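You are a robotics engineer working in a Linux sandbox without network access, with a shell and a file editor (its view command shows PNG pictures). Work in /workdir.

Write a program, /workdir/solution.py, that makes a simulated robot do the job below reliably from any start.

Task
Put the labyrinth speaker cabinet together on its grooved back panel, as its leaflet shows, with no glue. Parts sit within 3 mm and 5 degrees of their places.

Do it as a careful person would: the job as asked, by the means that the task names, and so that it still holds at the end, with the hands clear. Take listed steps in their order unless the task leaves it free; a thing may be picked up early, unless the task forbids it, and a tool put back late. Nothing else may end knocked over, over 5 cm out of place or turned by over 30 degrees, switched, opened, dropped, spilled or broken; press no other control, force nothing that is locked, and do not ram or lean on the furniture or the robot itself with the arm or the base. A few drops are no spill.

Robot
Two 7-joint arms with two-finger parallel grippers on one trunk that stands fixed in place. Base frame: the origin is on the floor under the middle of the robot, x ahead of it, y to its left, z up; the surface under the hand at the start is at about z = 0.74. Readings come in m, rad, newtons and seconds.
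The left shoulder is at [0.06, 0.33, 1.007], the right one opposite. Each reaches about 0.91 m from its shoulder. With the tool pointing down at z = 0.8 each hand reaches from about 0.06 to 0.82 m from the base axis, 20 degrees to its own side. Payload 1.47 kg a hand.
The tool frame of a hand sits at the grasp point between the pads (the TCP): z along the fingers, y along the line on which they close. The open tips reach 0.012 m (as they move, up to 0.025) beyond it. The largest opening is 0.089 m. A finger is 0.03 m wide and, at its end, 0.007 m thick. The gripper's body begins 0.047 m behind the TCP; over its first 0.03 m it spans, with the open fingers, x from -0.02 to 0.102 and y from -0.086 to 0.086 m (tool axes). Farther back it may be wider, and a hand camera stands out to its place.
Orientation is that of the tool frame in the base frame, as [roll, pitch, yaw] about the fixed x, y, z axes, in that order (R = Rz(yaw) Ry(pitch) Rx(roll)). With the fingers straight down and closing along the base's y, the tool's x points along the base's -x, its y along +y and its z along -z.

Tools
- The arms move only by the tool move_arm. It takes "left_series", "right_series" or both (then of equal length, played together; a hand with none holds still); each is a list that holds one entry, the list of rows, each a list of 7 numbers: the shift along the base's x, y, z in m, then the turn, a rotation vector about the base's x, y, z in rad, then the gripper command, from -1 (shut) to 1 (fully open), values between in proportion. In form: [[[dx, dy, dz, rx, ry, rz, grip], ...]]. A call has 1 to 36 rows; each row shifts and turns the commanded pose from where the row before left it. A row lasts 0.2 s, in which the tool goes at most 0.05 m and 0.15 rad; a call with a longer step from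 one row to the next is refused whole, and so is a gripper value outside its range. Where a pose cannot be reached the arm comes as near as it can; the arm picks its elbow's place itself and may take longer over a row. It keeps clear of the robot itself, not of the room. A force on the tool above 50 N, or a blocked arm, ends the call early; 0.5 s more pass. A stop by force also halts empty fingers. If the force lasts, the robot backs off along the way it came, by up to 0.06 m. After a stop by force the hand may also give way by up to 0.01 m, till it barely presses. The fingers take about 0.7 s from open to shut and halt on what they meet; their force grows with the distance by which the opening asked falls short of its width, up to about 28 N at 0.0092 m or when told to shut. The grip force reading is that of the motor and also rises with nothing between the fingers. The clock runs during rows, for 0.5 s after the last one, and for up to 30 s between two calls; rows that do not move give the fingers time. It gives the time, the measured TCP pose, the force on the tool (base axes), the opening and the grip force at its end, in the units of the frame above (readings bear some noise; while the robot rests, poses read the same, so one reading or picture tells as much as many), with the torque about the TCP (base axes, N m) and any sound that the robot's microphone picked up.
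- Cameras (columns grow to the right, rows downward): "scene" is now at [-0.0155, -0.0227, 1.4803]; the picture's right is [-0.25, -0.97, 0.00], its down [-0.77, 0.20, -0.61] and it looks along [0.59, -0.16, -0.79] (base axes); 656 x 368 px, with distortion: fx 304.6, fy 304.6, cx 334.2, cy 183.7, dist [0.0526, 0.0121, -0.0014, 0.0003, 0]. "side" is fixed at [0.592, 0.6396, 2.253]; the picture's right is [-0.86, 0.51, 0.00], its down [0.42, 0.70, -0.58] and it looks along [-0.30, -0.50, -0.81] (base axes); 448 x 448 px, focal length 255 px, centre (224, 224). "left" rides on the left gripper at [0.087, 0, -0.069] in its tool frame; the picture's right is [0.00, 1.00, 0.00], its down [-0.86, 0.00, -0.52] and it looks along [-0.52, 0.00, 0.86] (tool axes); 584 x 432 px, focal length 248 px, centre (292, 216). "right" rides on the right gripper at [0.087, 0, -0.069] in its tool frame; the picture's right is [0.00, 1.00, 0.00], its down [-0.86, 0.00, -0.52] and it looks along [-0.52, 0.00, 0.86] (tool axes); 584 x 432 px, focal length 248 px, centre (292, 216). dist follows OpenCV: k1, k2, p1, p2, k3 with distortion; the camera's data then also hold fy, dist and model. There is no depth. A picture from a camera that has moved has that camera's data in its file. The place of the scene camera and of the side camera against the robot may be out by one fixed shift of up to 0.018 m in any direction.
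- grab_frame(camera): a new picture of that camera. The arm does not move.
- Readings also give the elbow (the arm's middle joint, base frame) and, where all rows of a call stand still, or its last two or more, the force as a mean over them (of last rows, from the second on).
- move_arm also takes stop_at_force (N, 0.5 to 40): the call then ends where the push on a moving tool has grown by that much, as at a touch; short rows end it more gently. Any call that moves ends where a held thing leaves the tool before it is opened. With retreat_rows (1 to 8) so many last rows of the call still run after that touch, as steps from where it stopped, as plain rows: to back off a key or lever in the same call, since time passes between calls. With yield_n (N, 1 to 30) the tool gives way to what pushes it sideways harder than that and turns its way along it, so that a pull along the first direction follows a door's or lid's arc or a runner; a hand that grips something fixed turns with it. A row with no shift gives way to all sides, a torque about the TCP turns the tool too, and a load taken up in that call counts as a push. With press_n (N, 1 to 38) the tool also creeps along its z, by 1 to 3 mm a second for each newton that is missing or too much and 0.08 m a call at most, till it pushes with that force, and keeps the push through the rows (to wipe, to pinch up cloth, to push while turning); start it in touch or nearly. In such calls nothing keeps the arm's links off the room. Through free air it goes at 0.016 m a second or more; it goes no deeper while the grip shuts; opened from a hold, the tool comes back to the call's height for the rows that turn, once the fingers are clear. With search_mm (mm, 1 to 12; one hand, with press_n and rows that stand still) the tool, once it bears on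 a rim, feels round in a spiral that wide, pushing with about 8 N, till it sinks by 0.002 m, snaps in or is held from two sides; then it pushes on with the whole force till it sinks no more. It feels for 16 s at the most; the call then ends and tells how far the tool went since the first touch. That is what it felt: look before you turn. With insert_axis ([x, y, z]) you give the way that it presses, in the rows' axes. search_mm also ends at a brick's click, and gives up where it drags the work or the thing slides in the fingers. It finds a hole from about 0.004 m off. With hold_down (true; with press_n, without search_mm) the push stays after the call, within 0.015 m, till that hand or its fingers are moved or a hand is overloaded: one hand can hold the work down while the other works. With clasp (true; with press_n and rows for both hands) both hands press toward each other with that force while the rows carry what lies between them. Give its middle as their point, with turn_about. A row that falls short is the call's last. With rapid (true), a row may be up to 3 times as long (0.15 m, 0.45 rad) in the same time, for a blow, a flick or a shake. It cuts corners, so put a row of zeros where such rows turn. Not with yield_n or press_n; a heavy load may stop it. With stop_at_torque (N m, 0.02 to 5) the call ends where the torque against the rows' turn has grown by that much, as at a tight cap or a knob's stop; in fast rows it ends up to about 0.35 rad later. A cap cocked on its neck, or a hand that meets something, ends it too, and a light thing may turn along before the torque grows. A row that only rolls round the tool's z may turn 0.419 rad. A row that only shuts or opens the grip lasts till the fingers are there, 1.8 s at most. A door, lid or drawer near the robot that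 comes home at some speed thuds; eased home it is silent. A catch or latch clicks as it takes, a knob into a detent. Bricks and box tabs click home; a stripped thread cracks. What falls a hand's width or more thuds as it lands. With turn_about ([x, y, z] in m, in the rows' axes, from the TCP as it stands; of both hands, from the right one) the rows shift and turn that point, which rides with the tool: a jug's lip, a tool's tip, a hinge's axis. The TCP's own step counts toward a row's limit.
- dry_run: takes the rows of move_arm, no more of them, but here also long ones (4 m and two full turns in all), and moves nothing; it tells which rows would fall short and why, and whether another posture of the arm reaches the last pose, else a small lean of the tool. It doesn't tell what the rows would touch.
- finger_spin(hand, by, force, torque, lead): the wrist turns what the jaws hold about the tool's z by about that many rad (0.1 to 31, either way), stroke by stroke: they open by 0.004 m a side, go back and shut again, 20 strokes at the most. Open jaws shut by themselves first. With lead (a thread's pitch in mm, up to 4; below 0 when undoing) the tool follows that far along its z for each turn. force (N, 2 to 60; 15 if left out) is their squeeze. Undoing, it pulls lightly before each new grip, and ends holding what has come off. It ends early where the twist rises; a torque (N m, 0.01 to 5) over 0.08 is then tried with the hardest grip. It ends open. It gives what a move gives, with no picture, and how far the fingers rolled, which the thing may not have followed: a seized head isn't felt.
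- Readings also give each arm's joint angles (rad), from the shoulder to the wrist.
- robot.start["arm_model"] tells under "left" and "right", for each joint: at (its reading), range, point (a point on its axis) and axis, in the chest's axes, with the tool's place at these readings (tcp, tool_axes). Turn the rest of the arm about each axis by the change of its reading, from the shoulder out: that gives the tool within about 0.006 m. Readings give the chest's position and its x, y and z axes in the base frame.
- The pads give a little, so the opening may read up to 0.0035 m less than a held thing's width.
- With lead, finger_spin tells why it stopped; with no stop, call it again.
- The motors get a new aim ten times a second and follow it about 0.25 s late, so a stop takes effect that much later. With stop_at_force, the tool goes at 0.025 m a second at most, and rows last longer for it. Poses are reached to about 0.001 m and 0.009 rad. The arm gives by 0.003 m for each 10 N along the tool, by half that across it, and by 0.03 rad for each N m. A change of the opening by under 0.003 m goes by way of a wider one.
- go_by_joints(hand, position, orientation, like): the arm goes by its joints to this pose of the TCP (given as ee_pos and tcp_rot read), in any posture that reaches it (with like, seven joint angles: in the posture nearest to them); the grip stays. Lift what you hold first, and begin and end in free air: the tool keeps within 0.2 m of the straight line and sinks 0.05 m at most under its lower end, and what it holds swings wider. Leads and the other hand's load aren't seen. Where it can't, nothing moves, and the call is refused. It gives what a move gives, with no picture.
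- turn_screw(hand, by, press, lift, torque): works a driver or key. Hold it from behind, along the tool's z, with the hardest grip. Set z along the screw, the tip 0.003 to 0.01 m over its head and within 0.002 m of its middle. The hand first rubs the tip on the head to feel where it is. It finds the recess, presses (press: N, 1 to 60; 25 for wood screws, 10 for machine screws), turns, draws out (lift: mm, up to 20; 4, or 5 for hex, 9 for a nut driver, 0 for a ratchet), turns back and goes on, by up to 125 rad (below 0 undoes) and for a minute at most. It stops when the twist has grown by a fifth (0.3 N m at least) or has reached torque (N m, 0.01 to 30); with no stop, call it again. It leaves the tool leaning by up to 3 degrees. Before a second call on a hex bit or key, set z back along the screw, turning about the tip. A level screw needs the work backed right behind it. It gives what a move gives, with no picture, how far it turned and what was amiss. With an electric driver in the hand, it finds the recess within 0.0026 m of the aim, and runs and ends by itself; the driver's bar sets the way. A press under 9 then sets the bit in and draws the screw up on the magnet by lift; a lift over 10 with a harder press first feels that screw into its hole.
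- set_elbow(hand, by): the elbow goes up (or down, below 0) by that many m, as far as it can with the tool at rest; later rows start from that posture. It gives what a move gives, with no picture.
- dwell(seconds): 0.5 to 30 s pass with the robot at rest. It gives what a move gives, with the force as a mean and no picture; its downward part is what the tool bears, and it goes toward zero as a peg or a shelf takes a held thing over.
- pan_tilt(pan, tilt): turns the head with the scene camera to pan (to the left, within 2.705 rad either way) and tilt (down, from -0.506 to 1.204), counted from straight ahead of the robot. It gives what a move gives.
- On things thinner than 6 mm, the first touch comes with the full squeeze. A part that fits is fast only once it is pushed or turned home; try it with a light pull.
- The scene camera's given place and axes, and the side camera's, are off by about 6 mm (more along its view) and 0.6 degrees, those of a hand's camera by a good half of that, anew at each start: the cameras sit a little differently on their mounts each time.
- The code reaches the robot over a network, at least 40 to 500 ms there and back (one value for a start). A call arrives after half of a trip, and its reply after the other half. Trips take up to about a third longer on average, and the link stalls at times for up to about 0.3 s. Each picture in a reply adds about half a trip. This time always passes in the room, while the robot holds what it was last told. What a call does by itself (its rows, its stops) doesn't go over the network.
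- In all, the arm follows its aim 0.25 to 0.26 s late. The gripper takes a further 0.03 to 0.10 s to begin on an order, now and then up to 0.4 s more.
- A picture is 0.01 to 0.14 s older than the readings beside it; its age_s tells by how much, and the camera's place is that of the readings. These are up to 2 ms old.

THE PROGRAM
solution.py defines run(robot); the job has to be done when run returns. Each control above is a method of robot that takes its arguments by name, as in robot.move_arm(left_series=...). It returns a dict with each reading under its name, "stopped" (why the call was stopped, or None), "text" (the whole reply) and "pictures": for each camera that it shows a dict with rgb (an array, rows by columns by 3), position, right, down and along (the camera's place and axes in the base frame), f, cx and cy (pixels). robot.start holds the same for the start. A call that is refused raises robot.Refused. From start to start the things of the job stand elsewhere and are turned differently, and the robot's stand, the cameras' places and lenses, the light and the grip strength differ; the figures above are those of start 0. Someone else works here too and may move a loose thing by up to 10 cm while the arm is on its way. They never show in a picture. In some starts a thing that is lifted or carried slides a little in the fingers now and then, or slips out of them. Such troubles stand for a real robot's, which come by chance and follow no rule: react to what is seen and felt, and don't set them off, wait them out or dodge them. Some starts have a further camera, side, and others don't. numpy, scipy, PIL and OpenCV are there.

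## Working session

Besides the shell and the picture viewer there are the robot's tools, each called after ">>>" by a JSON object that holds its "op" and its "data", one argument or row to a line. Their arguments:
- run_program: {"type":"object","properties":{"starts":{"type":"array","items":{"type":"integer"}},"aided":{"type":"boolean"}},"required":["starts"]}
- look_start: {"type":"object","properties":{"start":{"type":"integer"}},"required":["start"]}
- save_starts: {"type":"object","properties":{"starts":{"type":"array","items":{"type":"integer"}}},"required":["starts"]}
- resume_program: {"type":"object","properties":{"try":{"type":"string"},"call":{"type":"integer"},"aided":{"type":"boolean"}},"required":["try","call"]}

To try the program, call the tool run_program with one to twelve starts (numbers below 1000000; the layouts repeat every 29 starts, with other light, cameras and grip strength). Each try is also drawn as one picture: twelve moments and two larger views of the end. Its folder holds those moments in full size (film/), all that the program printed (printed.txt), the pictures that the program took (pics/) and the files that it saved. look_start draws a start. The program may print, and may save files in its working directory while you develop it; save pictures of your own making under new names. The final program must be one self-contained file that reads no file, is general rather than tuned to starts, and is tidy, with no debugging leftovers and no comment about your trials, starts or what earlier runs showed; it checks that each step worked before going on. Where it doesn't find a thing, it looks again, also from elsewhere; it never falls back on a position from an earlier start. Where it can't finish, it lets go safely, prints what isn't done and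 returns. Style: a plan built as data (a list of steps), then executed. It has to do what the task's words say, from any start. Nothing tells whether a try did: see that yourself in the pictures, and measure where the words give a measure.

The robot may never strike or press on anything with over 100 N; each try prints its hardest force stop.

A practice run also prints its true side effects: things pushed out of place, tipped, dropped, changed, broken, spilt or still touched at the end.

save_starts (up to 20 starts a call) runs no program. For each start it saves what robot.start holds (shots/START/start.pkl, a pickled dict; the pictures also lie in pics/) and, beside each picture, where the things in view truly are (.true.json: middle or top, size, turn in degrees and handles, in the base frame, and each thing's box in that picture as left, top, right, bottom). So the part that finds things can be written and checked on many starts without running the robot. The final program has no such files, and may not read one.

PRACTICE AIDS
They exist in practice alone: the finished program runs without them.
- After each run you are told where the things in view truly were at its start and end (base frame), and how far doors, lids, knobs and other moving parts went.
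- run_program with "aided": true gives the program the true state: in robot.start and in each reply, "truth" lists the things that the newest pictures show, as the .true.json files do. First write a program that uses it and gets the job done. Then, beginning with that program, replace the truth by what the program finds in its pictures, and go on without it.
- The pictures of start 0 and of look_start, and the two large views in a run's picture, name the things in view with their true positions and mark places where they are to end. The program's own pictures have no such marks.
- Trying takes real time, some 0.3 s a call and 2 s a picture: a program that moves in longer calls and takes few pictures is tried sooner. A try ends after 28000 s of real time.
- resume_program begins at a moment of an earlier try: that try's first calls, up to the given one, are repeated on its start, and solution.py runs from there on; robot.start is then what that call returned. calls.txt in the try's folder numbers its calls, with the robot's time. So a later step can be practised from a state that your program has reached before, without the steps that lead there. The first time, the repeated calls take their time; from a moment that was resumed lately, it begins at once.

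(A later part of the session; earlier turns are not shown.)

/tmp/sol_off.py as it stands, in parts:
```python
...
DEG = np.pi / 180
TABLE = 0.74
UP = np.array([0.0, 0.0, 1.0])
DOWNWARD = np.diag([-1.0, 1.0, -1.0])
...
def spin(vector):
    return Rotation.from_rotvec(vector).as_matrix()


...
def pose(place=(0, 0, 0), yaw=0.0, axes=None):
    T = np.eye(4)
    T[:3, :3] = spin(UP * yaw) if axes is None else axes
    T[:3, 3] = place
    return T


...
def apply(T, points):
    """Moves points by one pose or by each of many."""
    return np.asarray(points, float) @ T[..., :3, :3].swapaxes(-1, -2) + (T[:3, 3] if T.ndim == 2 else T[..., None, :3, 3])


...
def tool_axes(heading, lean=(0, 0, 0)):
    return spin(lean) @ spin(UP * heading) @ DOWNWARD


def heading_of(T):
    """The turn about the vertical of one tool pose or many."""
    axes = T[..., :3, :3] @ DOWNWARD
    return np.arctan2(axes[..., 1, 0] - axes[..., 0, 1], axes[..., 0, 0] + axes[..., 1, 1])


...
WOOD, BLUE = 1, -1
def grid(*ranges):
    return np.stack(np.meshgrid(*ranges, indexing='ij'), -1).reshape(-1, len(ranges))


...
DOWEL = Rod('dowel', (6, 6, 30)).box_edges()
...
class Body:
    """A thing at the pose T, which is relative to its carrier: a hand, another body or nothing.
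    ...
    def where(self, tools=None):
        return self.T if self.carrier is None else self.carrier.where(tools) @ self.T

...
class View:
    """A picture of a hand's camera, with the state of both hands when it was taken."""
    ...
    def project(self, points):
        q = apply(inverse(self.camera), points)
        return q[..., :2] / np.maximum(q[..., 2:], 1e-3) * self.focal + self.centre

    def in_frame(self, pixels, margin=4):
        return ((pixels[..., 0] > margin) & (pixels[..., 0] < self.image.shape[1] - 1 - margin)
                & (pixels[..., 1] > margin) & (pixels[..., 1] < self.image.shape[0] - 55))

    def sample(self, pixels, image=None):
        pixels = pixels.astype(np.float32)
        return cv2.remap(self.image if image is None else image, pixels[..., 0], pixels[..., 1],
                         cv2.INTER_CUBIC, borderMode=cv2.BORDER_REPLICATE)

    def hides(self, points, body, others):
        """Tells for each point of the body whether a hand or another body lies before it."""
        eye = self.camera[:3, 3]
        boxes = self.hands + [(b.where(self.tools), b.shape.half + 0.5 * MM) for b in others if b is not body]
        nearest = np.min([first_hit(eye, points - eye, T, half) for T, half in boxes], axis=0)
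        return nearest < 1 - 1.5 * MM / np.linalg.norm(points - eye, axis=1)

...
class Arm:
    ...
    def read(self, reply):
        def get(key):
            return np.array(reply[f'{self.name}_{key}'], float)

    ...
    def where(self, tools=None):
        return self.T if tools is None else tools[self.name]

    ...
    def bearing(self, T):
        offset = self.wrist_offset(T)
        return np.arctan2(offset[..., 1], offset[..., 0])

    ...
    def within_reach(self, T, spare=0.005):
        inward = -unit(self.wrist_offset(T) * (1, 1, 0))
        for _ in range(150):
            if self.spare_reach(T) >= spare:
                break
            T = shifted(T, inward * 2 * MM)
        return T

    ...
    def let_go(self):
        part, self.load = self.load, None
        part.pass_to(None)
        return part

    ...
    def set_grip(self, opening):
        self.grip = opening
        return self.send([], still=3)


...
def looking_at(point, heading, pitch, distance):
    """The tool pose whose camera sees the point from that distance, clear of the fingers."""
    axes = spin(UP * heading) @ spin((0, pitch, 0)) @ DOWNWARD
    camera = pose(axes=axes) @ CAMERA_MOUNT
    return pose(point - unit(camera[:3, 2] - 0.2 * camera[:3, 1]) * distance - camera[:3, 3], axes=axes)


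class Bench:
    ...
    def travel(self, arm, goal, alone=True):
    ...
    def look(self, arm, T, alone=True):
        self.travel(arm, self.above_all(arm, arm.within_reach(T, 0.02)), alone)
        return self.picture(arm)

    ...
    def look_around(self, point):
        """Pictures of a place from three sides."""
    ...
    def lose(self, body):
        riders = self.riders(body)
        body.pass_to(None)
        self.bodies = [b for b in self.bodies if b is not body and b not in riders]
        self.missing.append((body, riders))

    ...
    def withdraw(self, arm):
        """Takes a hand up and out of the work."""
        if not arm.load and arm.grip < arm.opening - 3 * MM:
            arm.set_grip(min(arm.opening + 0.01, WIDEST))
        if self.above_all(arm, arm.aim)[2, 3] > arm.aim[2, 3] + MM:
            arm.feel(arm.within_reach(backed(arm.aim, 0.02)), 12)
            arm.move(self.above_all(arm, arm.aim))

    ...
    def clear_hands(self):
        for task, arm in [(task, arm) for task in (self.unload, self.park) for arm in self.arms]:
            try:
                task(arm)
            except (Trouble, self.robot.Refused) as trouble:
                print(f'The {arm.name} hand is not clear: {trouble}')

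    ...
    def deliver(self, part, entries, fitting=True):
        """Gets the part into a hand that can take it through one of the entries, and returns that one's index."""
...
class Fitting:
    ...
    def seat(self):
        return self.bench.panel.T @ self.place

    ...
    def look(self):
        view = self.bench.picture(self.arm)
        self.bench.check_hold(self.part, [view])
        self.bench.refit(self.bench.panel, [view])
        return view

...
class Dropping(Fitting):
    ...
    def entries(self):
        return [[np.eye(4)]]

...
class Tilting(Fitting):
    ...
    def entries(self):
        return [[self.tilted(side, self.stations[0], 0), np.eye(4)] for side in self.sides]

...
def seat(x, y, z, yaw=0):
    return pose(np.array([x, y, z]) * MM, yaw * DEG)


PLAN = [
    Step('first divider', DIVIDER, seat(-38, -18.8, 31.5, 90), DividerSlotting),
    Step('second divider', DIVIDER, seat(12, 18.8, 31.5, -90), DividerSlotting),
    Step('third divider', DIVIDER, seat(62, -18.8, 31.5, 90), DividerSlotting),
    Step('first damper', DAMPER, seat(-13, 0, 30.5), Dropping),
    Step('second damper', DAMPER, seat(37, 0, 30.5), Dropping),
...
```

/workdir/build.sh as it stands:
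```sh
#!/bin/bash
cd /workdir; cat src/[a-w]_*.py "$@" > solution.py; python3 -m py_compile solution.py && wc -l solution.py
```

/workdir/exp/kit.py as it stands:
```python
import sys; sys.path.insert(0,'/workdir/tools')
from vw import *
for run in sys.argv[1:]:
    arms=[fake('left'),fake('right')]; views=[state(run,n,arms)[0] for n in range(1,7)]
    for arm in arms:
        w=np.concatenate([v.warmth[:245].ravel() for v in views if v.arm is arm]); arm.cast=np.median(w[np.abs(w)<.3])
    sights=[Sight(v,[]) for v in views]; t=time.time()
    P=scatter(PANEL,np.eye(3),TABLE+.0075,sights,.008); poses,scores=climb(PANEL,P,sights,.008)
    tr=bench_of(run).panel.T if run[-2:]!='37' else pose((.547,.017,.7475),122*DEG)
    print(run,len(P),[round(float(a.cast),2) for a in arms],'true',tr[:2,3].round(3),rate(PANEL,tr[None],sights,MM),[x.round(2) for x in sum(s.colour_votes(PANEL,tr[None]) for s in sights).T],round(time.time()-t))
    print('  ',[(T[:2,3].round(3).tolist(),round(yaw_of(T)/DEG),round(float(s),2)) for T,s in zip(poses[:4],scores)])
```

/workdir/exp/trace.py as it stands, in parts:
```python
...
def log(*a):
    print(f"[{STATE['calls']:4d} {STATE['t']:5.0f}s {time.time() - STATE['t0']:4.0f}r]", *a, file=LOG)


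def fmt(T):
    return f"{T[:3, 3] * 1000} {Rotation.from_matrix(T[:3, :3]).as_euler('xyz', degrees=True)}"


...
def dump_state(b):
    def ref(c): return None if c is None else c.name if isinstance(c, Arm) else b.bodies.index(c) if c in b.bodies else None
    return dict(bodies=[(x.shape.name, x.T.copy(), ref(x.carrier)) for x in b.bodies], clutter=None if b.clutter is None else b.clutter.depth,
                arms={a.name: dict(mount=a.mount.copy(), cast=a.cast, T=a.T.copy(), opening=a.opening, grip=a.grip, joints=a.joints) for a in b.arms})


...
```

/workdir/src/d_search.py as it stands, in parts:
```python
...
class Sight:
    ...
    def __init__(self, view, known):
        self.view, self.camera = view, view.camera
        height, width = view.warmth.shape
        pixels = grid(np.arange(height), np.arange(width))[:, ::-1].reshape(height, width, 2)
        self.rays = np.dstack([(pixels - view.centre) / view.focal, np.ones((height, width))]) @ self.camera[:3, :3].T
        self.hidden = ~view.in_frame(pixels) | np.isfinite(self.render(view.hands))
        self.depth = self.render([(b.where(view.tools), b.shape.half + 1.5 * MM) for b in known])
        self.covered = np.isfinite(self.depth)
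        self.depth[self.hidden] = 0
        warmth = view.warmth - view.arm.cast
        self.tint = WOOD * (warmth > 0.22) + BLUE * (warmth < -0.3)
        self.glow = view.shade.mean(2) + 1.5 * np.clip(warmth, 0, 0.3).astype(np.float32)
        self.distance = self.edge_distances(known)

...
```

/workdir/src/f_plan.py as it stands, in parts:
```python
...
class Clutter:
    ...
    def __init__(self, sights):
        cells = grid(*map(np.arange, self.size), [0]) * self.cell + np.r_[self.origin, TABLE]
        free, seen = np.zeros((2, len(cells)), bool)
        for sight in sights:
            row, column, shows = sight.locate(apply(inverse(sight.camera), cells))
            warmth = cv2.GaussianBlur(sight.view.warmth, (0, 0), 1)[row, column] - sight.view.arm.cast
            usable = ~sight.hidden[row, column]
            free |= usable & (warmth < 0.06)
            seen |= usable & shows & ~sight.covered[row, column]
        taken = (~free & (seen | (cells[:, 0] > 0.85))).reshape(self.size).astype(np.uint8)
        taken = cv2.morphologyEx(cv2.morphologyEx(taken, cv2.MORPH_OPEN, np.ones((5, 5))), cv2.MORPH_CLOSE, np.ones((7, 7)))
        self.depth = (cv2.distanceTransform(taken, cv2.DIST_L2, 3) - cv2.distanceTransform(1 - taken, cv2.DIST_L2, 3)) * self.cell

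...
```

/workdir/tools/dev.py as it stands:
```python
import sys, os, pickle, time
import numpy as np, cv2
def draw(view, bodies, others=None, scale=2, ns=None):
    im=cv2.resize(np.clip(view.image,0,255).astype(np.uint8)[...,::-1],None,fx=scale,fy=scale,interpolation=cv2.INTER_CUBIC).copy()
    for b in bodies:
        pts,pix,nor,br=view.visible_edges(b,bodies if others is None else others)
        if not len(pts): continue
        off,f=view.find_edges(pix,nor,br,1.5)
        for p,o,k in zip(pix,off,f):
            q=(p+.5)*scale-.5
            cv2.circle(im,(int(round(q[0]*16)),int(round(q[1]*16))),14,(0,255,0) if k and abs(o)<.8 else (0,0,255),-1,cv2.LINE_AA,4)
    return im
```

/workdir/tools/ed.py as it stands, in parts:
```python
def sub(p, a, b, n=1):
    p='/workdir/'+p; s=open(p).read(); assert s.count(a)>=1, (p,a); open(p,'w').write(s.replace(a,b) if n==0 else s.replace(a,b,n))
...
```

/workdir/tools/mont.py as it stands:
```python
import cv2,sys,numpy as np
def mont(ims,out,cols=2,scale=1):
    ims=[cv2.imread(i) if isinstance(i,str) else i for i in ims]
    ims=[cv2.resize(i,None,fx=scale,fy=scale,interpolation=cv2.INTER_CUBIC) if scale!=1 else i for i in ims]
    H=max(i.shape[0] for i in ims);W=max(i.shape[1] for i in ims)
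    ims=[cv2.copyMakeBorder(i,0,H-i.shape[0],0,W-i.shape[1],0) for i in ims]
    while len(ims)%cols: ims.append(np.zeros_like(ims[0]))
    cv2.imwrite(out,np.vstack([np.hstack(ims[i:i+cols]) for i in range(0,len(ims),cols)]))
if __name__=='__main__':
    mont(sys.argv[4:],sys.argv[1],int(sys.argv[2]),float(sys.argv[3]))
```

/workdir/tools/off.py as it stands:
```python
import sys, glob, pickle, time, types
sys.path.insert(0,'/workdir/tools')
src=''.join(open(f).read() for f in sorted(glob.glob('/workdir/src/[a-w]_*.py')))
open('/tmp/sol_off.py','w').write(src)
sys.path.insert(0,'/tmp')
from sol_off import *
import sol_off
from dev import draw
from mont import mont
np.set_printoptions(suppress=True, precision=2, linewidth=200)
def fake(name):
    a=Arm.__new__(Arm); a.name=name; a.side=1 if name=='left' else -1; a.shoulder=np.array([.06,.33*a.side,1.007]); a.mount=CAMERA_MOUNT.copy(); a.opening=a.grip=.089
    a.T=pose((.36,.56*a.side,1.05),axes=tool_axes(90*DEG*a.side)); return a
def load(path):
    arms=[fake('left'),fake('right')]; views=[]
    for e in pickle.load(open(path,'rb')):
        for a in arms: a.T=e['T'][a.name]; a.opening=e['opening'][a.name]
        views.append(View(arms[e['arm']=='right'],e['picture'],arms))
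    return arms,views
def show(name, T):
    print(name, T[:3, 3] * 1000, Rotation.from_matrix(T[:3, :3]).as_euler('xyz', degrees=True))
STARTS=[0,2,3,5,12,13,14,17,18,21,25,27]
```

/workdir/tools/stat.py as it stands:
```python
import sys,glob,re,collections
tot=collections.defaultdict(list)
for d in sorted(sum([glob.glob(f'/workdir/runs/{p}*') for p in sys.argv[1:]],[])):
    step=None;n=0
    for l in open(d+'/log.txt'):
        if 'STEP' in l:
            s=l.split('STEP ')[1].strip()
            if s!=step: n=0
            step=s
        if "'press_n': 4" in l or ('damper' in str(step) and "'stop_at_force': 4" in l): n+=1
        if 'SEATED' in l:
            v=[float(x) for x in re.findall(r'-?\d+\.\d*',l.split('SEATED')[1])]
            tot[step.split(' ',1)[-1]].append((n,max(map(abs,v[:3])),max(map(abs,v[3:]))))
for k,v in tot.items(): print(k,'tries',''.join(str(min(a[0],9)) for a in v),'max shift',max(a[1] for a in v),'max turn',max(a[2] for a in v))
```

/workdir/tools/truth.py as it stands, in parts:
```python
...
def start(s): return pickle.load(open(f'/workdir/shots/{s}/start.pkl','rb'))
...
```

```bash
cd /workdir && cat > exp/col.py <<'E'
import sys; sys.path.insert(0,'/workdir/tools')
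from off import *
import json
rows=[]
for d in sorted(glob.glob('/workdir/shots/*')):
    st=pickle.load(open(d+'/start.pkl','rb'))
    for name in ('left','right'):
        arms=[fake('left'),fake('right')]
        for a in arms: a.read(st)
        arm=arms[name=='right']; v=View(arm,st['pictures'][name],arms)
        th=json.load(open(f'{d}/pics/000_{name}.true.json'))['things']
        w=v.warmth[:245].ravel(); cast=np.median(w[np.abs(w)<.3]); out={}
        for t in th:
            k={'grooved back panel':'panel','bamboo baffle':'baffle','foam damper':'foam'}.get(t['name'])
            if not k: continue
            s=np.array(t['size']); T=pose(t['centre'],t['yaw']*DEG)
            P=apply(T,grid(np.linspace(-.38,.38,15)*s[0],np.linspace(-.33,.33,9)*s[1],[s[2]/2])); px=v.project(P)
            ok=v.in_frame(px)&~v.hides(P,None,[])
            if ok.sum()<70: continue
            ww=v.sample(px[ok][None],v.warmth)[0]-cast; rgb=v.sample(px[ok][None])[0]
            o=np.argsort(ww)[int(len(ww)*(.25 if k!='foam' else .75))]; out[k]=(ww[o],*rgb[o])
        rows.append((os.path.basename(d) if 0 else d.split('/')[-1],name,cast,out))
for k in ('panel','baffle','foam'):
    R=sorted([(r[3][k],r[0],r[1],r[2]) for r in rows if k in r[3]],key=lambda e:abs(e[0][0]))
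    print(k,len(R),'quantiles',np.quantile([r[0][0] for r in R],[0,.05,.1,.25,.5,.75,1]).round(2))
    for r in R[:(12 if k=='panel' else 3)]: print('  ',r[1],r[2],'cast %.2f w %.2f'%(r[3],r[0][0]),np.round(r[0][1:]))
print(np.quantile([r[2] for r in rows],[0,.1,.5,.9,1]))
E
python3 exp/col.py
```

```text
panel 95 quantiles [0.07 0.22 0.24 0.27 0.3  0.32 0.36]
   129 left cast 0.02 w 0.07 [255. 254. 232.]
   136 left cast 0.05 w 0.18 [255. 244. 200.]
   136 right cast 0.10 w 0.19 [253. 239. 190.]
   27 left cast 0.06 w 0.21 [255. 245. 194.]
   1 left cast 0.00 w 0.22 [254. 248. 202.]
   105 right cast 0.06 w 0.23 [255. 242. 192.]
   118 right cast -0.05 w 0.24 [255. 255. 211.]
   20 left cast -0.02 w 0.24 [255. 241. 204.]
   20 right cast 0.04 w 0.24 [254. 236. 191.]
   16 right cast 0.09 w 0.24 [255. 228. 182.]
   26 left cast 0.07 w 0.24 [237. 212. 172.]
   126 left cast 0.02 w 0.24 [247. 224. 190.]
baffle 68 quantiles [0.33 0.38 0.43 0.46 0.48 0.52 0.65]
   118 right cast -0.05 w 0.33 [73. 65. 54.]
   136 right cast 0.10 w 0.34 [253. 236. 162.]
   105 right cast 0.06 w 0.36 [252. 236. 162.]
foam 95 quantiles [-0.69 -0.68 -0.67 -0.67 -0.66 -0.61  0.12]
   2 right cast -0.06 w 0.04 [160. 158. 161.]
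   24 right cast -0.01 w 0.05 [211. 208. 200.]
   117 left cast 0.01 w 0.07 [102.  98.  92.]
[-0.15 -0.07 -0.    0.08  0.2 ]
```

```bash
cd /workdir && python3 - <<'E'
import sys; sys.path.insert(0,'/workdir/tools')
from ed import *
sub('src/d_search.py','''        self.tint = WOOD * (warmth > 0.22) + BLUE * (warmth < -0.3)
''','''        self.glare = view.image[..., 0] > 246
        self.tint = WOOD * ((warmth > 0.18) | self.glare) + BLUE * (warmth < -0.3)
''')
sub('src/f_plan.py',"free |= usable & (warmth < 0.06)","free |= usable & (warmth < 0.06) & ~sight.glare[row, column]")
E
python3 exp/kit.py 025_start37 025_start38 025_start39 025_start40 021_start30 021_start31
cat > exp/dow.py <<'E'


import zlib, warnings; warnings.simplefilter('ignore')
_assemble, _undone = assemble, undone
def assemble(bench):
    global undone
    undone = lambda b: [s for s in _undone(b) if s in PLAN[:9]]
    _assemble(bench)
    rng = np.random.default_rng(zlib.crc32(bench.robot.start['pictures']['left']['rgb'].tobytes()))
    cases = []
    for k, part in enumerate([b for b in bench.bodies if b.shape is DOWEL]):
        try:
            home = part.where()[:3, 3]; step = PLAN[9 + k]; f = step.fitting(bench, part, step)
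            bench.deliver(part, [[f.seat() @ T for T in e] for e in f.entries()]); arm = part.carrier
            place = [apply(bench.panel.T, (rng.uniform(-.095, .095), rng.uniform(-.05, .05), .1)), f.seat()[:3, 3] + UP * .035 + rng.normal(size=3) * .002,
                     apply(bench.panel.T, (rng.uniform(-.095, .095), rng.uniform(-.05, .05), .1)), np.r_[(home + (f.seat()[:3, 3] - home) * rng.uniform(0, .5))[:2], .85]][k]
            T = pose(place + UP * .027, axes=tool_axes(heading_of(arm.T), np.r_[rng.normal(size=2) * .15, 0]))
            bench.travel(arm, arm.within_reach(T)); arm.let_go(); arm.set_grip(.02); bench.lose(part); bench.missing = []
            bench.withdraw(arm); point = np.r_[part.T[:2, 3], TABLE + .03]
            views = bench.look_around(point); known = [b for b in bench.bodies if b.shape is DOWEL]
            ts = {tuple(t['centre']): t for v in views for t in pickle.load(open(f'v/{v.n:03d}.pkl', 'rb'))['truth'] if t['name'] == 'short dowel'}.values()
            ts = [t for t in ts if all(np.linalg.norm(b.where()[:3, 3] - t['centre']) > .006 for b in known)]
            log('CASE', k, [v.n for v in views], fmt(part.T), [(t['centre'], t['yaw'], t['tilt']) for t in ts])
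            case = dict(views=[v.n for v in views], last=part.T.copy(), truth=ts, state=dump_state(bench)); cases.append(case)
            if ts:
                t = ts[0]; c = np.array(t['centre']); arm = views[0].arm; arm.grip = .014
                heading = arm.bearing(pose(c, axes=DOWNWARD)) + arm.side * rng.uniform(70, 260) * DEG
                case['close'] = bench.look(arm, pose(c + UP * .1, axes=tool_axes(heading))).n
                case['close2'] = bench.look(arm, looking_at(c, heading, 20 * DEG, .16)).n
                bench.bodies.append(Body(DOWEL, pose(c, t['yaw'] * DEG) @ pose(axes=spin((0, t['tilt'] * DEG, 0)))))
        except Trouble as e:
            log('case failed', e); bench.clear_hands()
        pickle.dump(cases, open('cases.pkl', 'wb'))
E
grep -n "truth" exp/trace.py | head -5; python3 - <<'E'
import pickle
d=pickle.load(open('/workdir/runs/025_start40/v/133.pkl','rb')); t=d['truth']; print(type(t)); print([x for x in (t['things'] if isinstance(t,dict) else t) if 'dowel' in x['name']][:2])
E
```

```text
025_start37 1748 [0.04, 0.08] true [0.55 0.02] [1.48] [array([2.88, 2.88, 0.23])] 7
   [([0.548, 0.019], 122, 1.8), ([0.552, 0.012], 122, 1.52), ([0.548, 0.019], -58, 1.26), ([0.551, 0.013], -59, 1.16)]
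025_start38 1730 [0.05, -0.02] true [ 0.54 -0.12] [1.61] [array([2.85, 2.85, 0.15])] 8
   [([0.542, -0.128], -101, 2.03), ([0.542, -0.128], 80, 1.53), ([0.543, -0.124], 79, 1.35), ([0.539, -0.14], 80, 1.04)]
025_start39 4164 [0.06, 0.01] true [ 0.43 -0.03] [1.04] [array([2.69, 2.69, 0.4 ])] 7
   [([0.427, -0.034], 21, 2.13), ([0.426, -0.033], -159, 1.59), ([0.428, -0.034], -160, 1.56), ([0.438, -0.031], -160, 0.94)]
025_start40 1620 [0.02, 0.04] true [ 0.49 -0.03] [1.18] [array([2.62, 2.62, 0.42])] 8
   [([0.491, -0.033], 34, 2.27), ([0.489, -0.033], 36, 2.0), ([0.49, -0.034], -145, 1.69), ([0.502, -0.026], -146, 1.07)]
021_start30 2592 [-0.07, -0.09] true [ 0.48 -0.1 ] [2.34] [array([3.02, 3.02, 0.  ])] 7
   [([0.477, -0.1], -133, 2.39), ([0.476, -0.1], -131, 2.12), ([0.476, -0.099], -135, 1.81), ([0.477, -0.101], 47, 1.76)]
021_start31 2050 [-0.06, 0.0] true [ 0.59 -0.08] [1.01] [array([2.9 , 2.9 , 0.23])] 6
   [([0.584, -0.086], -89, 1.62), ([0.585, -0.079], -89, 1.56), ([0.585, -0.086], 90, 1.22), ([0.585, -0.08], 91, 1.21)]
42:            if 'truth' in r: STATE['truth'] = r['truth']
82:    d.update(arm=arm.name, tools=view.tools, f=view.focal, centre=view.centre, calls=STATE['calls'], truth=STATE.get('truth'))
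110:def nearest_truth(p):
112:    ts = STATE.get('truth') or []
130:for _n in ('search_fallen', 'search_dowel'): quietly(_n, lambda self, r, T, t, p, views, area: log(f'  FALLEN {p.shape.name} v{[v.n for v in views]} from', fmt(T), '->', r and fmt(p.T), f'{t:.0f}s', r is True and ('free' if p.play is FREE else 'flat', round(float((rate(DOWEL, p.where()[None], [Sight(v, self.bodies) for v in views], 0)[0] if p.shape is DOWEL else _fit(replace(p), views, [b for b in self.bodies if b is not p], SEATED * 1e-2, (1.5,)).support)), 2)), nearest_truth(p)))
<class 'list'>
[{'name': 'short dowel', 'centre': [0.729, -0.109, 0.763], 'size': [0.006, 0.006, 0.03], 'yaw': -110.0, 'tilt': 90, 'foot_top_z': [0.759, 0.767]}, {'name': 'short dowel', 'centre': [0.73, -0.139, 0.764], 'size': [0.006, 0.006, 0.03], 'yaw': -71.0, 'tilt': 0, 'foot_top_z': [0.749, 0.779]}]
```

```bash
cd /workdir && sed -E 's/ +/ /g; s/ [0-9]+r\]/]/; s/stopped in row ([0-9]+) \((left|right) hand\): the force on the tool changed[^]]*/touch r\1/' runs/025_start39/log.txt | awk '{n=$2+0} n>=94&&n<=142' | cut -c1-215; python3 tools/vw.py 025_start39 26 27 28 29
```

```text
[ 94 188s] FALLEN divider v[23, 24, 25] from [400.1 -61. 779. ] [ -0. -0. 110.6] -> [447.8 -48.6 760.7] [-89. -0.6 110.1] 8s ('free', 0.87) TRUE [448. -49. 759.] yaw 110.0 tilt 90
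[ 94 188s] audit [23, 24, 25] bac0.99/2498 baf0.94/595 rac0.87/1182 div0.80/132 div0.85/184 sho0.96/225 sho0.89/143 lon0.95/191 lon0.93/107 dow1.00/221 dow1.00/35 dow1.00/35 dam0.90/102 div0.86/293
[ 94 188s] STEP first divider
[ 94 188s] pick divider left at [447.8 -48.6 760.7] [-88.9 -0.3 110.1] grasp [28. 16.2 0. ] [ -90. 0. -180.] spare 0.204 wrist -0.38
[ 98 214s] go_by_joints left {} [441. -21.7 980.4] [178.7 0.4 -69.6] F [0.3 0. 0.3] op 75.8 [] [ 0.1 0.2 0.7 1.8 -0.1 1.2 -0.4]
[ 100 217s] fit divider v[26, 23, 24, 25] r5 sup 0.83/376 moved [-0. -0.1 -0.1] [-0.4 -0.4 -0. ] -> [447.7 -48.6 760.6] [ 90.8 0.2 110.1]
[ 104 225s] holds 60.0 F [0.2 0.1 0.2] q [ 0.2 0.5 0.6 2. -0.4 0.7 -0.2]
[ 105 226s] move hand over [393. 123.6 904. ] [ 45. 0. -28.7] value 14.9
[ 112 247s] hold divider v[27, 28] moved [0. 0. 0.] [0. 0. 0.] raised sup 0.46
[ 112 247s] RECOVER Astray the divider has moved in the fingers
[ 118 262s] move_arm left {'stop_at_force': 3} [173.4 -52.8 41.3] [ 0. 0.3 -110.4] F [0.3 0.4 0.8] op 60.0 ['touch r2] 
[ 121 267s] LOSE divider [388.4 119.8 770. ] [0. 0. 0.]
[ 131 290s] go_by_joints left {} [366.7 95.4 980.1] [-180. -12. 47.5] F [ 0.2 0.1 -0.5] op 88.7 [] [ 0.7 -0.3 0.1 2.3 -0.2 1.1 1.7]
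[ 133 292s] FALLEN divider v[29, 30, 31] from [388.4 119.8 770. ] [0. 0. 0.] -> [518.3 119.5 770. ] [ 0. -0. -2.7] 5s ('flat', 0.96) TRUE [518. 119. 770.] yaw -3.0 tilt 0
[ 133 292s] LOSE divider [429.7 235.9 778. ] [ 0. 0. -86.1]
[ 133 292s] audit [29, 30, 31] bac1.00/1941 baf0.96/198 rac0.40/1797 div0.91/247 sho0.34/318 sho0.28/293 lon0.35/412 lon0.61/82 dow0.96/161 dow0.97/35 div0.96/412
[ 142 310s] FALLEN divider v[32, 33, 34] from [429.7 235.9 778. ] [ 0. 0. -86.1] -> [433.1 242.9 777.7] [ 0.3 0. -87.9] 5s ('free', 0.9) TRUE [433. 243. 778.] yaw -88.0 tilt 0
[ 142 310s] LOSE rack [509.5 241.3 750. ] [ 0. 0. -86.1]
[ 142 310s] audit [32, 33, 34] bac0.98/1022 baf1.00/18 dow0.94/171 dam0.75/109 div0.98/328 div0.89/347
```

View /workdir/view/m0.png

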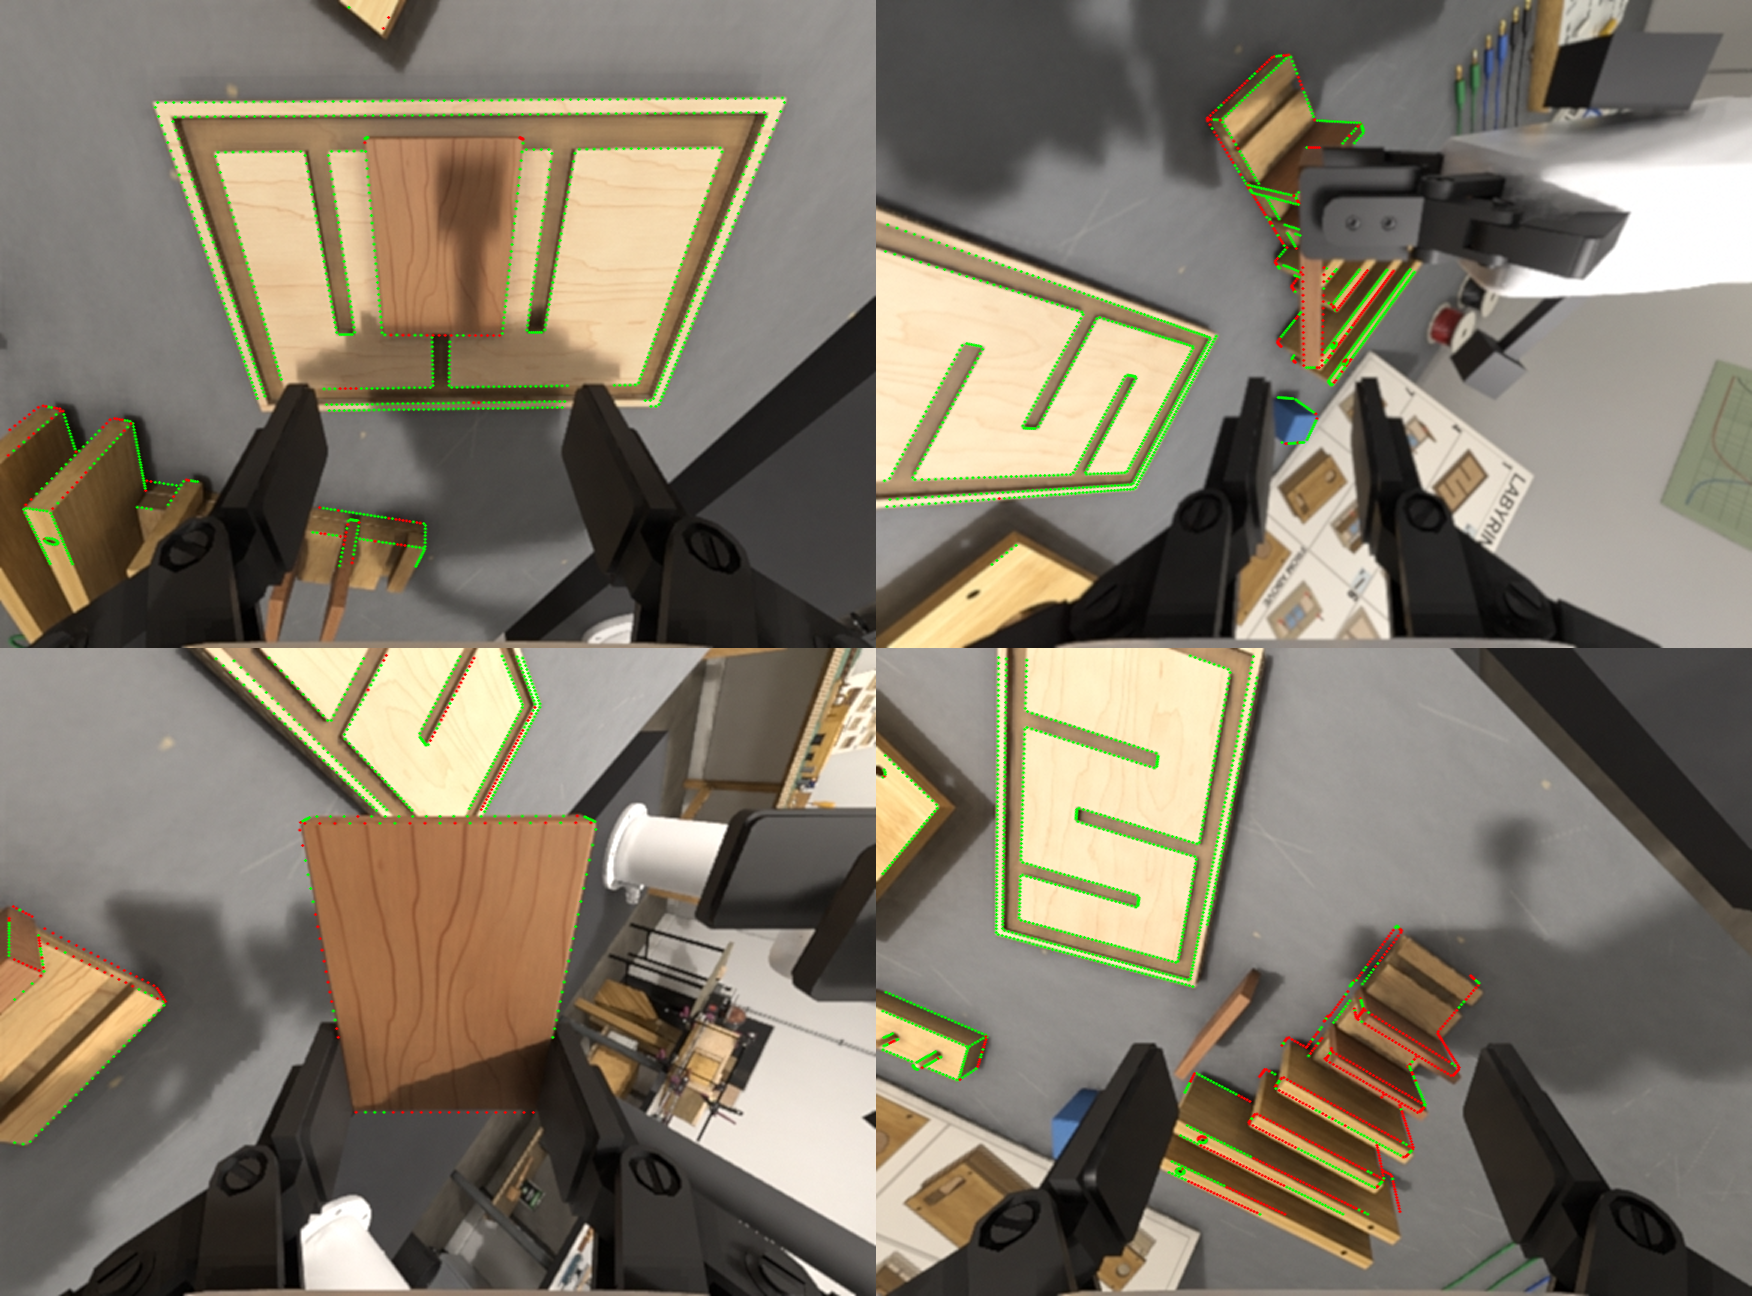

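```bash
cd /workdir && grep -h " hold " runs/021*/log.txt runs/025*/log.txt | awk '{s=$NF; k=$0; sub(/.* hold /,"",k); sub(/ v\[.*/,"",k); a[k]=a[k]" "s} END{for(k in a)print k":"a[k]}' | python3 -c "
import sys,numpy as np
for l in sys.stdin:
    k,v=l.split(':'); v=np.array(v.split(),float); print(k,len(v),np.sort(v)[:8],np.median(v))"; python3 tools/stat.py 025; ./build.sh exp/trace.py exp/dow.py
```

```text
long wall 53 [0.62 0.67 0.71 0.75 0.78 0.78 0.79 0.79] 0.96
divider 77 [0.46 0.61 0.69 0.71 0.74 0.75 0.76 0.78] 0.89
dowel 1 [0.89] 0.89
short wall 49 [0.76 0.76 0.77 0.77 0.79 0.8  0.82 0.83] 0.9
damper 50 [0.73 0.75 0.76 0.77 0.79 0.81 0.81 0.82] 0.98
baffle 60 [0.16 0.62 0.63 0.63 0.64 0.68 0.69 0.7 ] 0.77
divider tries 11111111111 max shift 0.4 max turn 0.1
damper tries 11111 max shift 0.4 max turn 0.3
short wall tries 1111111 max shift 0.4 max turn 0.2
long wall tries 11110 max shift 1.8 max turn 0.3
dowel tries 111 max shift 0.5 max turn 0.0
2216 solution.py
```

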